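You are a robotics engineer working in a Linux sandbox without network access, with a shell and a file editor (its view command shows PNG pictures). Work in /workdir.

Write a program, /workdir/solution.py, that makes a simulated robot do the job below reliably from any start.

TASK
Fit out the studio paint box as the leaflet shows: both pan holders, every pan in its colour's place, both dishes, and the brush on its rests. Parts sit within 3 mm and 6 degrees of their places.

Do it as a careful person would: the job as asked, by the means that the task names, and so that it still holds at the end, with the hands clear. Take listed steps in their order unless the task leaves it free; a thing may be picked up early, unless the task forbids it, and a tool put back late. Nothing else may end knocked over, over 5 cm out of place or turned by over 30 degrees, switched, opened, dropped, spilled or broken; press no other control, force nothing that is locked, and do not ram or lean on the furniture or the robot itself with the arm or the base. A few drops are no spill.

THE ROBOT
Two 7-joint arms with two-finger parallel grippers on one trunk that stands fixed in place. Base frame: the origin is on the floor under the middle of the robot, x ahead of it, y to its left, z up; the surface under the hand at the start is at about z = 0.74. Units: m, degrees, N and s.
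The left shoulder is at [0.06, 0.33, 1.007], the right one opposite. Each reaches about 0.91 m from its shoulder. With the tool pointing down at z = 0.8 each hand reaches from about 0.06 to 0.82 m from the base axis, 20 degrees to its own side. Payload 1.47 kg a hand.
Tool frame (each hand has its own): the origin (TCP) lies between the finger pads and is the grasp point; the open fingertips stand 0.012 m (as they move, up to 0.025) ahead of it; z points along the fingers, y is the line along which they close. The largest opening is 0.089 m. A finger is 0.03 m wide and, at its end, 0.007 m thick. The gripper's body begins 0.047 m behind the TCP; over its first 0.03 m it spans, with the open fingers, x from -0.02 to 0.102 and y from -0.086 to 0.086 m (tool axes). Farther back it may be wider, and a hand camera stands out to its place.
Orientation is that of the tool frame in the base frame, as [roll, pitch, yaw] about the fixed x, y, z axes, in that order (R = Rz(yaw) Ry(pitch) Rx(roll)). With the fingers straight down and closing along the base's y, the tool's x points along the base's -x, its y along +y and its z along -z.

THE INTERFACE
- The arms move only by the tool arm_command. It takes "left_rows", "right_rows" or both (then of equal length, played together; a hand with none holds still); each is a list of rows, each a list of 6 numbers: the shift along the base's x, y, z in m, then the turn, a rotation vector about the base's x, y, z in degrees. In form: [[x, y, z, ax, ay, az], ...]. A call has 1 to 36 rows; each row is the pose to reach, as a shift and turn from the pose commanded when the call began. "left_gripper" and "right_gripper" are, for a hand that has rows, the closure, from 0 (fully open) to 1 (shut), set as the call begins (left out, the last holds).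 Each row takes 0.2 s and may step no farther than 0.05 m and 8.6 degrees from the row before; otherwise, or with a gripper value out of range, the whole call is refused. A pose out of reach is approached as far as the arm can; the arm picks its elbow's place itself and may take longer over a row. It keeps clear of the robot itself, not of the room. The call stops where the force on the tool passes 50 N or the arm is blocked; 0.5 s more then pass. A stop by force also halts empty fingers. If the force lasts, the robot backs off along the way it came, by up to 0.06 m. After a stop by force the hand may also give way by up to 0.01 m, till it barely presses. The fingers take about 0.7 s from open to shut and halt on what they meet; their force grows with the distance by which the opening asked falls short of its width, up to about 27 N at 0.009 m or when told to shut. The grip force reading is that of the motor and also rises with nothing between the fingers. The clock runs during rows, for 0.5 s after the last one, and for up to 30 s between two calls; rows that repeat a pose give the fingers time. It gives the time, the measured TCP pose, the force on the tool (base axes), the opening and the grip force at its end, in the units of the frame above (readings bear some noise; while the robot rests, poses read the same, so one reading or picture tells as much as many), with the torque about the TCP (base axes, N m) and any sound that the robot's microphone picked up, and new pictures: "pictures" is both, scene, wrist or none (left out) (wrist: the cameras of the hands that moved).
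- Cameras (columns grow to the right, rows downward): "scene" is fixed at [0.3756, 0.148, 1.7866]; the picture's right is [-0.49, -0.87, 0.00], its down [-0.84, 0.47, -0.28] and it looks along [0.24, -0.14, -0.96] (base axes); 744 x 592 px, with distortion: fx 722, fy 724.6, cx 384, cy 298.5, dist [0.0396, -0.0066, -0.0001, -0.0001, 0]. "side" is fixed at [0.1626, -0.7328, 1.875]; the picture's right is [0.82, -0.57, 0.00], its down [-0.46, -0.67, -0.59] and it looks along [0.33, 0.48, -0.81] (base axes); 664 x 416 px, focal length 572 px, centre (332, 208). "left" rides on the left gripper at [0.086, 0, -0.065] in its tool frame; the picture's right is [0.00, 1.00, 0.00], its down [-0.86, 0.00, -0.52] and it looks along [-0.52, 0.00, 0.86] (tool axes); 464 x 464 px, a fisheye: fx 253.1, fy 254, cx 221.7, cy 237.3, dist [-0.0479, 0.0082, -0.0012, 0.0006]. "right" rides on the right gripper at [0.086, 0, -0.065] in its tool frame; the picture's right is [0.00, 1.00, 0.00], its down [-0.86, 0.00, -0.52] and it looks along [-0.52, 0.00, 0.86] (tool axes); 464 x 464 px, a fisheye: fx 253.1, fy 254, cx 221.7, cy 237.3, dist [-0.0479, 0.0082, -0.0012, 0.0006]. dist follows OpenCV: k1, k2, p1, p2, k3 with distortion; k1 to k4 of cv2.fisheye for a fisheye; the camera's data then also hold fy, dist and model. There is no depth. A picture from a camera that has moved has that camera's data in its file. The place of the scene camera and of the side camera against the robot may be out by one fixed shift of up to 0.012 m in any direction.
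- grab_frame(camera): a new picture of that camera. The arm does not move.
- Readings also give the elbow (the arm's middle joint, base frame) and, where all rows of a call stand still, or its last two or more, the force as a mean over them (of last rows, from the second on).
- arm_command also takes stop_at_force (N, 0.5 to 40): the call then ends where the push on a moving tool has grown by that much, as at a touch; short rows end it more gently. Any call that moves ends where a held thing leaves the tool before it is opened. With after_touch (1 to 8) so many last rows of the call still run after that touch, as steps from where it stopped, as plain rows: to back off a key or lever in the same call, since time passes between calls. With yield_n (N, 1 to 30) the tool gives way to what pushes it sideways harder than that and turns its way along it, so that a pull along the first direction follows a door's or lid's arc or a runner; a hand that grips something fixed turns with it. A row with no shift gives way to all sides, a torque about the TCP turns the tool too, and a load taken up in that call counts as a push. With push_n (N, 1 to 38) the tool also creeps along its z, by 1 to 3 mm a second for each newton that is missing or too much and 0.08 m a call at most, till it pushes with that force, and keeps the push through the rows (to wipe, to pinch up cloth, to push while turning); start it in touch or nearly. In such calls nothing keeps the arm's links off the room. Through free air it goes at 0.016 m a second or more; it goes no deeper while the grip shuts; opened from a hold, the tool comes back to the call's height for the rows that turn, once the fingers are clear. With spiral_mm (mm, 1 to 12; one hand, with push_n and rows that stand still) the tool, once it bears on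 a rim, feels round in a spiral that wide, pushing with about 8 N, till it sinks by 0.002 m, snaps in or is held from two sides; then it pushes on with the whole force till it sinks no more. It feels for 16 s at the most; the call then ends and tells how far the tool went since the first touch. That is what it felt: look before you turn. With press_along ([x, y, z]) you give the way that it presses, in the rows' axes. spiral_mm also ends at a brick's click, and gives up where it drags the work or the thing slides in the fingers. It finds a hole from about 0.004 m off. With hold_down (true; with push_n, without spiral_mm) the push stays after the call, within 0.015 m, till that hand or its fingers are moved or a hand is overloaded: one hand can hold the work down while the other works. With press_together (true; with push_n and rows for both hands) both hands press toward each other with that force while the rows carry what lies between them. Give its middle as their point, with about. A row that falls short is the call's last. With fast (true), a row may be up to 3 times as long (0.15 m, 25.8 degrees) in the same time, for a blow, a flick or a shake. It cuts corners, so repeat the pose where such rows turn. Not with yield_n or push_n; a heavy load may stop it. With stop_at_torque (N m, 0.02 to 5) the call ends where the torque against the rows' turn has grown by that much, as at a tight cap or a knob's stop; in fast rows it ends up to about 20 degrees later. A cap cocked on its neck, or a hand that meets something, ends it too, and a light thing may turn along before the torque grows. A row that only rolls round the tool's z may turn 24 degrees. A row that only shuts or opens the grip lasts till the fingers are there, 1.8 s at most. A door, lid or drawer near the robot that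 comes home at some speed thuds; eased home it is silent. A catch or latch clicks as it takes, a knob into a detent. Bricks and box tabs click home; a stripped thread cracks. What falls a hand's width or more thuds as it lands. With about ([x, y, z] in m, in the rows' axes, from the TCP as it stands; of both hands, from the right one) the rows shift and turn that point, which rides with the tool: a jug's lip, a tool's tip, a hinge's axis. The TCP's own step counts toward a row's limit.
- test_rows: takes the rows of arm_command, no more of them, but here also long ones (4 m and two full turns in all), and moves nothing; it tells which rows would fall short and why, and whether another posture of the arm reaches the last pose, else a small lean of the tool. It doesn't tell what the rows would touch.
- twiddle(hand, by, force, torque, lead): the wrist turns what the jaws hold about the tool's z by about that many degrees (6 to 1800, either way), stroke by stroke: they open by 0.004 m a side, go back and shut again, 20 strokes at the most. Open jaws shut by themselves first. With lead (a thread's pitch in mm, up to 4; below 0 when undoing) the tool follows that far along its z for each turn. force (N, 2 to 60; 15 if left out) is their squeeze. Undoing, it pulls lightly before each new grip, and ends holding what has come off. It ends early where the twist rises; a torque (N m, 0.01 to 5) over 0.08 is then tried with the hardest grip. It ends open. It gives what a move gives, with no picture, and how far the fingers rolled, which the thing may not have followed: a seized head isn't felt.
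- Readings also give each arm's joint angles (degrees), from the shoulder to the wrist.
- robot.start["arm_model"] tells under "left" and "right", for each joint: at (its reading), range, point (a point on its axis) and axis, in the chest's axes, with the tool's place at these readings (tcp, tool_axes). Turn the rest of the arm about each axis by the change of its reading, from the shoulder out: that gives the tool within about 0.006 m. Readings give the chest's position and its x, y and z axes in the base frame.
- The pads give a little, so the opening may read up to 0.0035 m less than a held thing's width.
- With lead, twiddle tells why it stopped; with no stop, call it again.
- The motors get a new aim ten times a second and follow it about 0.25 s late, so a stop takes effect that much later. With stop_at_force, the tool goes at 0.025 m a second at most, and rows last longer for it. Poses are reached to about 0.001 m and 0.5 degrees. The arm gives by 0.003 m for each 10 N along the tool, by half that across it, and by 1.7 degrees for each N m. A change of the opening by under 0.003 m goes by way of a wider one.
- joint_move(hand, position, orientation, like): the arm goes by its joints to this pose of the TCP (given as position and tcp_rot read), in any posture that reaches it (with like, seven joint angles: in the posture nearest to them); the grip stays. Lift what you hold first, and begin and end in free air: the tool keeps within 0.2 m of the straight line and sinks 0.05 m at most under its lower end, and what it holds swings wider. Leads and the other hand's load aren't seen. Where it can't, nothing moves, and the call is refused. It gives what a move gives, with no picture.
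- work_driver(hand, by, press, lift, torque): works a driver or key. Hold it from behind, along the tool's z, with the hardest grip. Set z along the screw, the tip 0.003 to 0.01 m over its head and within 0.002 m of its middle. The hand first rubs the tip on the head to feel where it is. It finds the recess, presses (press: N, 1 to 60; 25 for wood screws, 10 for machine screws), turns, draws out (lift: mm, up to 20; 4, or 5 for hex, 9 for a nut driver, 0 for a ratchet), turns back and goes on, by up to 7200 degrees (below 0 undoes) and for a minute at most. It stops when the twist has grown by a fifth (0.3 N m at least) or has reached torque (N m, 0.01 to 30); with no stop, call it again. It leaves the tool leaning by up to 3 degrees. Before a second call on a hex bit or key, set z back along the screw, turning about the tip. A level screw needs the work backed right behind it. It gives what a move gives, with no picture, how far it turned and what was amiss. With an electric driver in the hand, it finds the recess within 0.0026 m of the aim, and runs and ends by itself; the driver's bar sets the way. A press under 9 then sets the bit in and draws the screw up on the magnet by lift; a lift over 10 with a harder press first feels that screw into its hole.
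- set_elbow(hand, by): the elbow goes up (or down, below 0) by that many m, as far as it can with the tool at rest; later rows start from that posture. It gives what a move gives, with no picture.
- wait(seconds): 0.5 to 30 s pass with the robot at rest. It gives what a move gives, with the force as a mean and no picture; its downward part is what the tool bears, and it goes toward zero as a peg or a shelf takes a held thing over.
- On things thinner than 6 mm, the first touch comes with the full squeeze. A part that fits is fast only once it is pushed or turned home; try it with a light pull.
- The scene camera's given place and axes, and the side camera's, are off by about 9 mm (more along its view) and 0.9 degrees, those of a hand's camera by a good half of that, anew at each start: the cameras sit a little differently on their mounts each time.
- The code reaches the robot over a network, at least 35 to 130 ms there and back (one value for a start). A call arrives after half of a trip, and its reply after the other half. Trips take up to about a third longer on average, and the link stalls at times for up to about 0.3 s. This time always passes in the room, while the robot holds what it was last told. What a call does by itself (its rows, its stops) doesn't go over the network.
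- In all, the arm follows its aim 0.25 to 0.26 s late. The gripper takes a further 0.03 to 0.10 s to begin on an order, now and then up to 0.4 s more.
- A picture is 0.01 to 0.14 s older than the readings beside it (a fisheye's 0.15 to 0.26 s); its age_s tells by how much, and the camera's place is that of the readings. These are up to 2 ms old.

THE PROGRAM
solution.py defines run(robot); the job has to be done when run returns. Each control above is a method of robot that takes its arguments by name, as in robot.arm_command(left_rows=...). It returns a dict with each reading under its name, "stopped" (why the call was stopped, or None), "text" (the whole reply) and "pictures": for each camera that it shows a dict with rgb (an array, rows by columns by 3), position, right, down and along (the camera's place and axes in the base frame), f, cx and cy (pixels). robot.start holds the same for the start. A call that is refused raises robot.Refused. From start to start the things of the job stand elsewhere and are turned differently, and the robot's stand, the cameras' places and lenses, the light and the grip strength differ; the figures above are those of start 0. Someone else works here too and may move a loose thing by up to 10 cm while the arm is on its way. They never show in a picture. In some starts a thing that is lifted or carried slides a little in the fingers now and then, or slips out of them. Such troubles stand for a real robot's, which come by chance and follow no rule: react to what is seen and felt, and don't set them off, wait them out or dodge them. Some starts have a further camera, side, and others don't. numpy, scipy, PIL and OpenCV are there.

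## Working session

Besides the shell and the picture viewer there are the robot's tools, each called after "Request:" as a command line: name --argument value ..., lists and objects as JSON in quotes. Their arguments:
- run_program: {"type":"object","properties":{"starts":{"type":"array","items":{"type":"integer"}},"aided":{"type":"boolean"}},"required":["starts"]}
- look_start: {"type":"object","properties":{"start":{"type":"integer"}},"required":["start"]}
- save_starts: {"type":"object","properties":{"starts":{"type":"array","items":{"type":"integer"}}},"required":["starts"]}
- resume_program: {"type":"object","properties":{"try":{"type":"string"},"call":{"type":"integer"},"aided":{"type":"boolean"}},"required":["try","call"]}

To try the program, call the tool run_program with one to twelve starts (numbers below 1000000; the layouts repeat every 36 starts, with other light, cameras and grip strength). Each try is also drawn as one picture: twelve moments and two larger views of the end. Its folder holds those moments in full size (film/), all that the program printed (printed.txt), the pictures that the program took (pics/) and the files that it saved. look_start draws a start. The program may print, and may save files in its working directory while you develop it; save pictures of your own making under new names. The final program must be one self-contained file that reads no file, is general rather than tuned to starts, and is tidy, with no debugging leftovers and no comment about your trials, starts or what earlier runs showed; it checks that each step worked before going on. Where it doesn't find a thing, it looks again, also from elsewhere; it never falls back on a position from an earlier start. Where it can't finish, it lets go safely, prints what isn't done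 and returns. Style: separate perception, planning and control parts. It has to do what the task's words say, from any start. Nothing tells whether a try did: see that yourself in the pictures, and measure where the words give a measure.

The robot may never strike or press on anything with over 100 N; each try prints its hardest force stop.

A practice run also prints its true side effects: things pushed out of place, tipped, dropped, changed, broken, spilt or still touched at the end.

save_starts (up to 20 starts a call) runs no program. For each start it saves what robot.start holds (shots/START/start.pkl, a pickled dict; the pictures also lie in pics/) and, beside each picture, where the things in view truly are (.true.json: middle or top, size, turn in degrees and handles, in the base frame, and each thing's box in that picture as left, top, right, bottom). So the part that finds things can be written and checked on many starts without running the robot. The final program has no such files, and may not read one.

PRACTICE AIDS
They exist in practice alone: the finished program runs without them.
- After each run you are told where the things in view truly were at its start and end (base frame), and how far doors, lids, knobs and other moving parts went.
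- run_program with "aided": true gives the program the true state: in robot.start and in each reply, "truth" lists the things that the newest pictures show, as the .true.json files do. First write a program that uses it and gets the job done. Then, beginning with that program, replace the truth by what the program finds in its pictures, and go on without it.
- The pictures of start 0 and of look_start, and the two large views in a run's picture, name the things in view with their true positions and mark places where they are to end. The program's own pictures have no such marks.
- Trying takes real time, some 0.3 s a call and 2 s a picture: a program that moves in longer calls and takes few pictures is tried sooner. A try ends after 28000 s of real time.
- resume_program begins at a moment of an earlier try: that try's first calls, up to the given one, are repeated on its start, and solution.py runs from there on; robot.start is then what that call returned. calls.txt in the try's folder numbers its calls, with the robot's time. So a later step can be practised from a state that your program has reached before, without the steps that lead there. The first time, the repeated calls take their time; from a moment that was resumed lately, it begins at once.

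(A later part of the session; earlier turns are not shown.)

View /workdir/v/a.png

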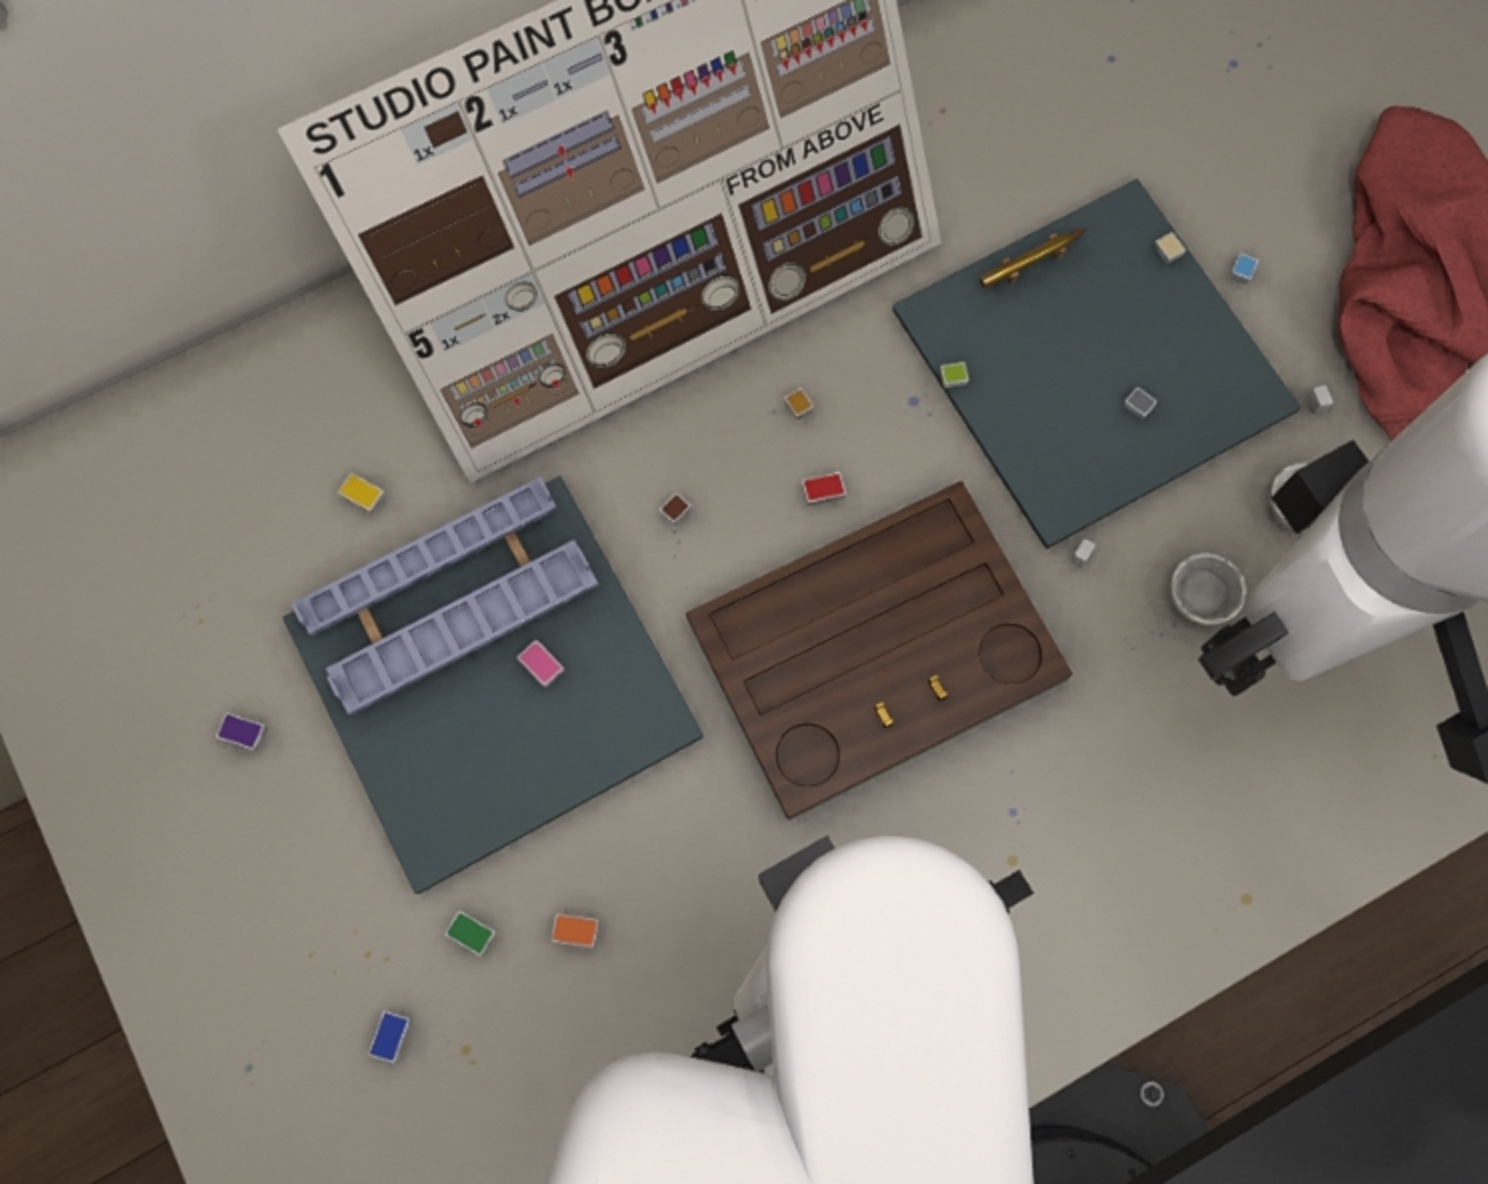

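View /workdir/v/b.png

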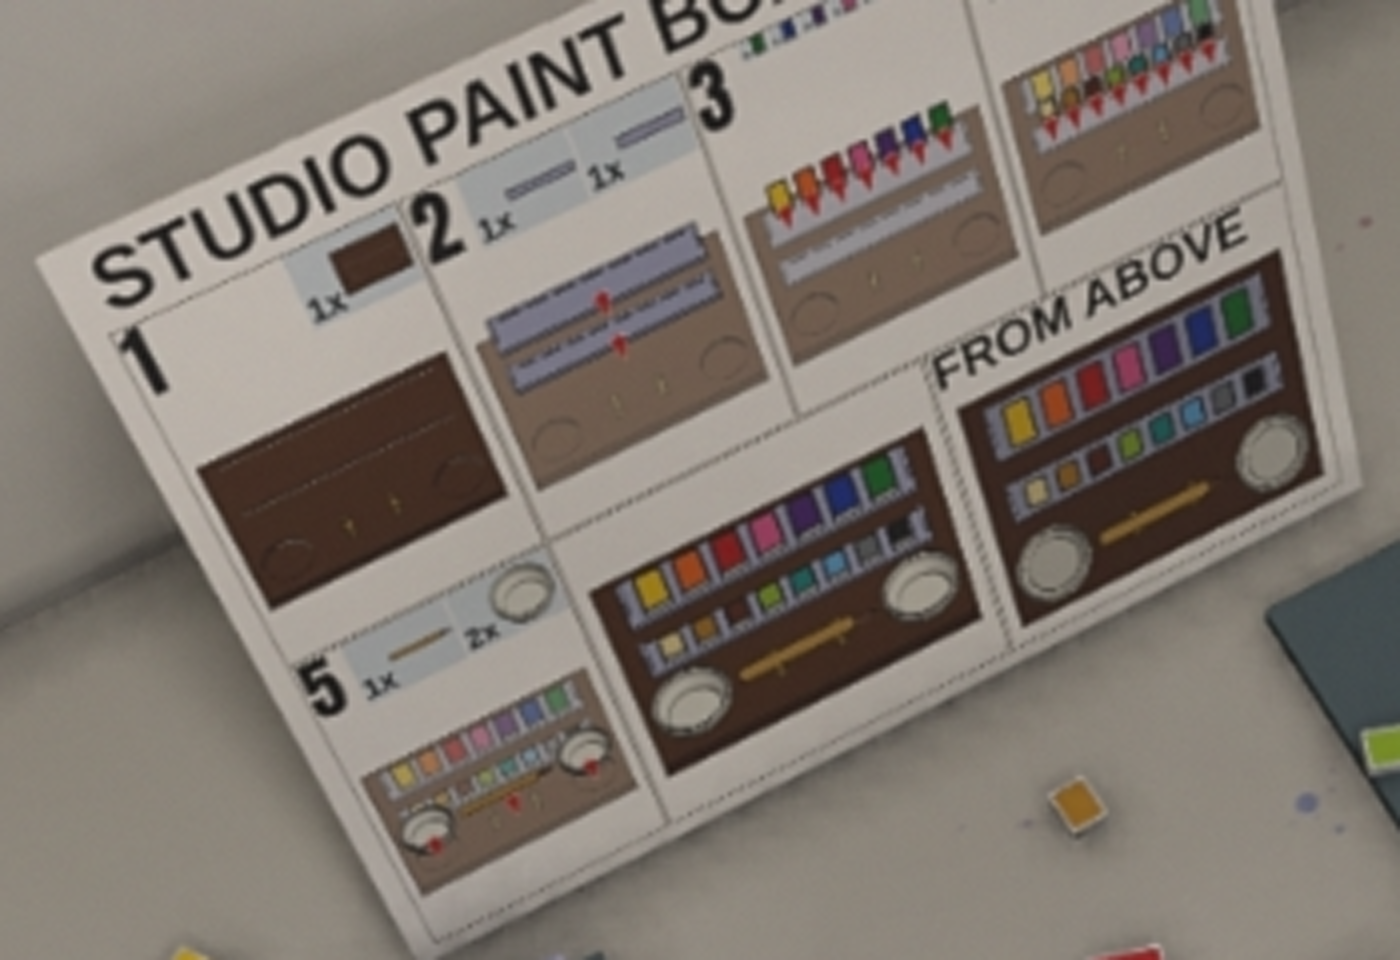

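```bash
cd /workdir; python3 - <<'E'
import pickle,cv2,numpy as np
for g in range(6):
    ims=[]
    for s in range(g*6,g*6+6):
        st=pickle.load(open(f'shots/{s}/start.pkl','rb'))
        im=st['pictures']['scene']['rgb'][:,:,::-1].copy()
        print(s,{k:v['rgb'].shape for k,v in st['pictures'].items()},np.round(st['pictures']['scene']['position'],2),st['pictures']['scene']['f'],st['left_position'],st['right_position'],st['chest position'])
        c=np.zeros((600,760,3),np.uint8); h,w=im.shape[:2]
        k=min(600/h,760/w); im=cv2.resize(im,None,fx=k,fy=k); h,w=im.shape[:2]
        c[:h,:w]=im[:600,:760]
        cv2.putText(c,str(s),(10,30),0,1,(0,255,255),2)
        ims.append(c)
    cv2.imwrite(f'v/g{g}.png',np.vstack([np.hstack(ims[:3]),np.hstack(ims[3:])]))
E
python3 - <<'E'
import json,glob
for s in range(36):
    d={}
    for f in glob.glob(f'/workdir/shots/{s}/pics/*.true.json'):
        for t in json.load(open(f))['things']: d[t['name']]=t
    b=d['studio paint box'];h=d['full pan holder'];h2=d['half pan holder']
    print(s,b['centre'],b['yaw'],b['size'],h['centre'],h['yaw'],h2['centre'],h2['yaw'],[(n,t['tilt']) for n,t in d.items() if t['tilt']])
E
```

```text
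0 {'scene': (592, 744, 3), 'right': (464, 464, 3), 'left': (464, 464, 3), 'side': (416, 664, 3)} [0.38 0.15 1.79] 722.0 [0.3751, 0.1128, 1.0753] [0.4187, -0.1971, 1.0321] [-0.0, 0.0, 1.007]
1 {'scene': (592, 744, 3), 'right': (464, 464, 3), 'left': (464, 464, 3), 'side': (416, 664, 3)} [0.81 0.04 1.79] 677.0 [0.448, 0.1157, 0.9871] [0.4235, -0.1869, 1.0626] [0.0001, 0.0, 1.007]
2 {'scene': (592, 744, 3), 'right': (464, 464, 3), 'left': (464, 464, 3), 'side': (416, 664, 3)} [0.06 0.73 1.39] 804.3 [0.4512, 0.1035, 1.0464] [0.5019, -0.3067, 0.9859] [0.0001, 0.0001, 1.0071]
3 {'scene': (592, 744, 3), 'right': (464, 464, 3), 'left': (464, 464, 3), 'side': (416, 664, 3)} [ 0.28 -0.2   1.8 ] 655.3 [0.4379, 0.1499, 1.0142] [0.4295, -0.1721, 1.0025] [-0.0002, -0.0002, 1.0069]
4 {'scene': (592, 744, 3), 'right': (464, 464, 3), 'left': (464, 464, 3), 'side': (416, 664, 3)} [0.19 0.15 1.87] 804.3 [0.4629, 0.6526, 0.9883] [0.5919, -0.3086, 0.9896] [-0.0001, 0.0002, 1.0073]
5 {'scene': (592, 744, 3), 'right': (464, 464, 3), 'left': (464, 464, 3), 'side': (416, 664, 3)} [ 0.03 -0.83  1.11] 738.1 [0.4508, 0.1053, 1.0482] [0.4503, -0.2594, 0.986] [-0.0001, 0.0001, 1.0068]
6 {'scene': (592, 744, 3), 'right': (464, 464, 3), 'left': (464, 464, 3), 'side': (416, 664, 3)} [0.31 0.26 1.76] 693.7 [0.4369, 0.1526, 1.0347] [0.423, -0.1883, 1.0759] [-0.0001, 0.0001, 1.0071]
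7 {'scene': (592, 744, 3), 'right': (464, 464, 3), 'left': (464, 464, 3), 'side': (416, 664, 3)} [0.36 0.04 1.84] 728.2 [0.3972, 0.2374, 1.0504] [0.3875, -0.0558, 1.073] [-0.0001, 0.0001, 1.0069]
8 {'scene': (592, 744, 3), 'right': (464, 464, 3), 'left': (464, 464, 3), 'side': (416, 664, 3)} [ 0.34 -0.7   1.42] 676.5 [0.4092, 0.216, 1.0218] [0.4377, -0.1511, 0.9992] [0.0, -0.0001, 1.0069]
9 {'scene': (592, 744, 3), 'right': (464, 464, 3), 'left': (464, 464, 3), 'side': (416, 664, 3)} [ 0.06 -0.74  1.21] 684.4 [0.4353, 0.1576, 1.024] [0.4069, -0.2205, 1.0797] [-0.0, -0.0001, 1.007]
10 {'scene': (592, 744, 3), 'right': (464, 464, 3), 'left': (464, 464, 3), 'side': (416, 664, 3)} [0.31 0.68 1.42] 653.8 [0.5104, 0.0852, 1.0505] [0.4327, -0.2712, 1.0645] [0.0, -0.0002, 1.0068]
11 {'scene': (592, 744, 3), 'right': (464, 464, 3), 'left': (464, 464, 3), 'side': (416, 664, 3)} [ 0.16 -0.65  1.98] 787.4 [0.4573, 0.0715, 0.9998] [0.4122, -0.2102, 1.0336] [0.0001, 0.0001, 1.007]
12 {'scene': (592, 744, 3), 'right': (464, 464, 3), 'left': (464, 464, 3), 'side': (416, 664, 3)} [ 0.17 -0.82  1.23] 616.6 [0.437, 0.1522, 0.9958] [0.4348, -0.1585, 0.9973] [-0.0001, -0.0, 1.007]
13 {'scene': (592, 744, 3), 'right': (464, 464, 3), 'left': (464, 464, 3), 'side': (416, 664, 3)} [ 0.34 -0.87  1.1 ] 720.6 [0.4377, 0.1503, 1.0227] [0.5042, -0.3732, 1.001] [0.0001, -0.0002, 1.0069]
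14 {'scene': (592, 744, 3), 'right': (464, 464, 3), 'left': (464, 464, 3), 'side': (416, 664, 3)} [ 0.39 -0.02  1.83] 620.4 [0.3823, 0.0858, 1.059] [0.5692, -0.2961, 0.9886] [0.0001, -0.0, 1.0071]
15 {'scene': (592, 744, 3), 'right': (464, 464, 3), 'left': (464, 464, 3), 'side': (416, 664, 3)} [ 0.65 -0.07  2.2 ] 804.3 [0.3875, 0.0555, 1.0665] [0.4042, -0.2254, 1.0312] [-0.0001, -0.0001, 1.0072]
16 {'scene': (592, 744, 3), 'right': (464, 464, 3), 'left': (464, 464, 3), 'side': (416, 664, 3)} [0.26 0.   1.84] 740.4 [0.3793, 0.0969, 1.0714] [0.3812, -0.2628, 1.0902] [-0.0001, -0.0001, 1.0068]
17 {'scene': (592, 744, 3), 'right': (464, 464, 3), 'left': (464, 464, 3), 'side': (416, 664, 3)} [ 0.59 -0.71  1.42] 625.0 [0.5851, 0.2641, 1.004] [0.4489, -0.1123, 1.0541] [-0.0001, -0.0, 1.0071]
18 {'scene': (592, 744, 3), 'right': (464, 464, 3), 'left': (464, 464, 3), 'side': (416, 664, 3)} [0.4  0.23 1.81] 701.9 [0.4241, 0.1853, 1.0405] [0.4301, -0.1711, 1.0717] [0.0, 0.0, 1.0071]
19 {'scene': (592, 744, 3), 'right': (464, 464, 3), 'left': (464, 464, 3), 'side': (416, 664, 3)} [0.63 0.08 1.85] 653.9 [0.4303, 0.1705, 1.0151] [0.4202, -0.194, 1.0475] [-0.0, 0.0, 1.0068]
20 {'scene': (592, 744, 3), 'right': (464, 464, 3), 'left': (464, 464, 3), 'side': (416, 664, 3)} [ 0.78 -0.2   1.75] 605.6 [0.4268, 0.1792, 1.0806] [0.4398, -0.1451, 1.056] [0.0001, -0.0001, 1.007]
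21 {'scene': (592, 744, 3), 'right': (464, 464, 3), 'left': (464, 464, 3), 'side': (416, 664, 3)} [ 0.25 -0.39  1.82] 756.4 [0.4234, 0.187, 1.0632] [0.4589, -0.658, 1.0813] [-0.0001, -0.0, 1.0069]
22 {'scene': (592, 744, 3), 'right': (464, 464, 3), 'left': (464, 464, 3), 'side': (416, 664, 3)} [ 0.69 -0.66  1.58] 615.9 [0.4506, 0.1062, 0.9842] [0.4626, -0.2995, 1.0022] [-0.0, -0.0, 1.007]
23 {'scene': (592, 744, 3), 'right': (464, 464, 3), 'left': (464, 464, 3), 'side': (416, 664, 3)} [ 0.33 -0.88  1.46] 603.2 [0.4598, 0.0526, 1.0221] [0.4258, -0.3493, 1.0648] [-0.0, 0.0001, 1.0069]
24 {'scene': (592, 744, 3), 'right': (464, 464, 3), 'left': (464, 464, 3), 'side': (416, 664, 3)} [ 0.36 -0.33  1.77] 711.9 [0.4248, 0.1839, 1.0234] [0.3977, -0.2367, 1.0613] [0.0001, -0.0, 1.0072]
25 {'scene': (592, 744, 3), 'right': (464, 464, 3), 'left': (464, 464, 3), 'side': (416, 664, 3)} [ 0.69 -0.74  1.43] 560.7 [0.4162, 0.202, 1.0482] [0.4211, -0.1915, 1.072] [0.0002, -0.0, 1.007]
26 {'scene': (592, 744, 3), 'right': (464, 464, 3), 'left': (464, 464, 3), 'side': (416, 664, 3)} [ 0.85 -0.11  1.77] 725.7 [0.4553, 0.0831, 1.0043] [0.4574, -0.3039, 1.0394] [0.0, -0.0, 1.007]
27 {'scene': (592, 744, 3), 'right': (464, 464, 3), 'left': (464, 464, 3), 'side': (416, 664, 3)} [ 0.7  -0.72  1.44] 615.4 [0.4488, 0.1124, 0.9993] [0.421, -0.1922, 1.0242] [-0.0, -0.0, 1.007]
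28 {'scene': (592, 744, 3), 'right': (464, 464, 3), 'left': (464, 464, 3), 'side': (416, 664, 3)} [ 0.32 -0.7   1.45] 682.2 [0.4281, 0.1757, 1.01] [0.4221, -0.19, 1.0573] [0.0001, 0.0, 1.0067]
29 {'scene': (592, 744, 3), 'right': (464, 464, 3), 'left': (464, 464, 3), 'side': (416, 664, 3)} [ 0.84 -0.24  1.78] 609.9 [0.4948, 0.095, 1.0006] [0.384, -0.2585, 1.0903] [0.0, -0.0001, 1.0069]
30 {'scene': (592, 744, 3), 'right': (464, 464, 3), 'left': (464, 464, 3), 'side': (416, 664, 3)} [ 0.27 -0.47  1.62] 706.7 [0.4689, 0.21, 0.9881] [0.4428, -0.1349, 0.9985] [-0.0001, -0.0001, 1.007]
31 {'scene': (592, 744, 3), 'right': (464, 464, 3), 'left': (464, 464, 3), 'side': (416, 664, 3)} [ 0.69 -0.61  1.6 ] 619.2 [0.4324, 0.1649, 1.0498] [0.4022, -0.2289, 1.042] [-0.0001, 0.0, 1.0069]
32 {'scene': (592, 744, 3), 'right': (464, 464, 3), 'left': (464, 464, 3), 'side': (416, 664, 3)} [ 0.63 -0.    2.15] 804.3 [0.4492, 0.1115, 1.0201] [0.3794, -0.2647, 1.0671] [-0.0, -0.0002, 1.0071]
33 {'scene': (592, 744, 3), 'right': (464, 464, 3), 'left': (464, 464, 3), 'side': (416, 664, 3)} [ 0.28 -0.7   1.48] 738.6 [0.4314, 0.1675, 0.9976] [0.4207, -0.1931, 1.061] [-0.0001, -0.0001, 1.0071]
34 {'scene': (592, 744, 3), 'right': (464, 464, 3), 'left': (464, 464, 3), 'side': (416, 664, 3)} [ 0.38 -0.12  1.81] 797.8 [0.3853, 0.0711, 1.0881] [0.4739, -0.4128, 1.0809] [-0.0001, -0.0001, 1.0069]
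35 {'scene': (592, 744, 3), 'right': (464, 464, 3), 'left': (464, 464, 3), 'side': (416, 664, 3)} [ 0.68 -0.18  1.82] 648.2 [0.4427, 0.1347, 1.0328] [0.3972, -0.238, 1.0914] [-0.0, -0.0, 1.007]
0 [0.571, -0.046, 0.755] -93.0 [0.232, 0.168, 0.03] [0.728, 0.212, 0.77] -90.0 [0.79, 0.212, 0.77] -90.0 [('teal half pan', 90)]
1 [0.462, 0.038, 0.755] 177.0 [0.232, 0.168, 0.03] [0.678, 0.312, 0.77] -90.0 [0.74, 0.312, 0.77] -90.0 []
2 [0.522, -0.073, 0.755] -174.0 [0.232, 0.168, 0.03] [0.678, 0.162, 0.77] -90.0 [0.74, 0.162, 0.77] -90.0 []
3 [0.57, 0.0, 0.755] -90.0 [0.232, 0.168, 0.03] [0.678, 0.262, 0.77] -90.0 [0.74, 0.262, 0.77] -90.0 [('orange full pan', 90)]
4 [0.469, -0.078, 0.755] -178.0 [0.232, 0.168, 0.03] [0.728, 0.212, 0.77] -90.0 [0.79, 0.212, 0.77] -90.0 [('gold half pan', 90)]
5 [0.53, 0.032, 0.755] -7.0 [0.232, 0.168, 0.03] [0.678, 0.262, 0.77] -90.0 [0.74, 0.262, 0.77] -90.0 []
6 [0.555, -0.003, 0.755] -91.0 [0.232, 0.168, 0.03] [0.678, 0.262, 0.77] -90.0 [0.74, 0.262, 0.77] -90.0 []
7 [0.606, 0.053, 0.755] -177.0 [0.232, 0.168, 0.03] [0.728, 0.312, 0.77] -90.0 [0.79, 0.312, 0.77] -90.0 [('purple full pan', 21)]
8 [0.571, 0.104, 0.755] -98.0 [0.232, 0.168, 0.03] [0.678, 0.362, 0.77] -90.0 [0.74, 0.362, 0.77] -90.0 [('purple full pan', 22), ('green full pan', 90)]
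9 [0.505, -0.059, 0.755] 167.0 [0.232, 0.168, 0.03] [0.678, 0.212, 0.77] -90.0 [0.743, 0.212, 0.77] -91.0 [('pink full pan', 35), ('teal half pan', 90)]
10 [0.57, -0.096, 0.755] -90.0 [0.232, 0.168, 0.03] [0.678, 0.162, 0.77] -90.0 [0.74, 0.162, 0.77] -90.0 [('red full pan', 37)]
11 [0.615, -0.064, 0.755] -91.0 [0.232, 0.168, 0.03] [0.728, 0.212, 0.77] -90.0 [0.79, 0.212, 0.77] -90.0 [('blue full pan', 20), ('green full pan', 32)]
12 [0.479, -0.007, 0.755] 3.0 [0.232, 0.168, 0.03] [0.678, 0.262, 0.77] -90.0 [0.74, 0.262, 0.77] -90.0 []
13 [0.53, -0.041, 0.755] 89.0 [0.232, 0.168, 0.03] [0.728, 0.212, 0.77] -90.0 [0.79, 0.212, 0.77] -90.0 []
14 [0.646, -0.033, 0.755] 11.0 [0.232, 0.168, 0.03] [0.728, 0.212, 0.77] -90.0 [0.79, 0.212, 0.77] -90.0 []
15 [0.507, -0.03, 0.755] -179.0 [0.232, 0.168, 0.03] [0.678, 0.212, 0.77] -90.0 [0.74, 0.212, 0.77] -90.0 [('teal half pan', 41)]
16 [0.62, -0.1, 0.755] -90.0 [0.232, 0.168, 0.03] [0.728, 0.162, 0.77] -90.0 [0.79, 0.162, 0.77] -90.0 [('yellow full pan', 90), ('purple full pan', 90)]
17 [0.521, 0.034, 0.755] 17.0 [0.232, 0.168, 0.03] [0.678, 0.312, 0.77] -90.0 [0.74, 0.312, 0.77] -90.0 [('pink full pan', 29), ('cream half pan', 41)]
18 [0.496, -0.01, 0.755] 12.0 [0.232, 0.168, 0.03] [0.728, 0.262, 0.77] -90.0 [0.79, 0.262, 0.77] -90.0 []
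19 [0.554, 0.105, 0.755] -91.0 [0.232, 0.168, 0.03] [0.678, 0.362, 0.77] -90.0 [0.74, 0.362, 0.77] -90.0 []
20 [0.57, 0.1, 0.755] -90.0 [0.232, 0.168, 0.03] [0.678, 0.362, 0.77] -90.0 [0.74, 0.362, 0.77] -90.0 [('green full pan', 37)]
21 [0.57, 0.0, 0.755] -90.0 [0.232, 0.168, 0.03] [0.678, 0.262, 0.77] -90.0 [0.74, 0.262, 0.77] -90.0 [('blue full pan', 23), ('green full pan', 90)]
22 [0.482, 0.016, 0.755] -4.0 [0.232, 0.168, 0.03] [0.678, 0.262, 0.77] -90.0 [0.74, 0.262, 0.77] -90.0 [('yellow full pan', 90), ('gold half pan', 36)]
23 [0.435, -0.063, 0.755] -173.0 [0.232, 0.168, 0.03] [0.681, 0.176, 0.77] -87.0 [0.743, 0.179, 0.77] -87.0 []
24 [0.449, -0.081, 0.755] -174.0 [0.232, 0.168, 0.03] [0.678, 0.162, 0.77] -90.0 [0.74, 0.162, 0.77] -90.0 [('pink full pan', 31), ('green half pan', 90)]
25 [0.516, 0.001, 0.755] 9.0 [0.232, 0.168, 0.03] [0.678, 0.262, 0.77] -90.0 [0.74, 0.262, 0.77] -90.0 []
26 [0.62, -0.05, 0.755] 95.0 [0.232, 0.168, 0.03] [0.678, 0.212, 0.77] -90.0 [0.74, 0.212, 0.77] -90.0 [('pink full pan', 36), ('purple full pan', 21)]
27 [0.546, -0.013, 0.755] 4.0 [0.232, 0.168, 0.03] [0.678, 0.262, 0.77] -90.0 [0.74, 0.262, 0.77] -90.0 []
28 [0.53, -0.034, 0.755] 7.0 [0.232, 0.168, 0.03] [0.678, 0.262, 0.77] -90.0 [0.74, 0.262, 0.77] -90.0 []
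29 [0.57, -0.05, 0.755] -90.0 [0.232, 0.168, 0.03] [0.677, 0.212, 0.77] -90.0 [0.74, 0.212, 0.77] -90.0 [('red full pan', 90)]
30 [0.56, 0.045, 0.755] -83.0 [0.232, 0.168, 0.03] [0.678, 0.312, 0.77] -90.0 [0.74, 0.312, 0.77] -90.0 []
31 [0.564, -0.001, 0.755] -94.0 [0.232, 0.168, 0.03] [0.678, 0.262, 0.77] -90.0 [0.74, 0.262, 0.77] -90.0 []
32 [0.566, -0.092, 0.755] -90.0 [0.232, 0.168, 0.03] [0.678, 0.162, 0.77] -90.0 [0.74, 0.162, 0.77] -90.0 [('pink full pan', 90)]
33 [0.464, -0.03, 0.755] -174.0 [0.232, 0.168, 0.03] [0.68, 0.252, 0.77] -91.0 [0.742, 0.25, 0.77] -91.0 [('cream half pan', 90)]
34 [0.567, -0.109, 0.755] -179.0 [0.232, 0.168, 0.03] [0.728, 0.162, 0.77] -90.0 [0.79, 0.162, 0.77] -90.0 [('green full pan', 26)]
35 [0.62, -0.014, 0.755] -3.0 [0.232, 0.168, 0.03] [0.678, 0.262, 0.77] -90.0 [0.74, 0.262, 0.77] -90.0 []
```

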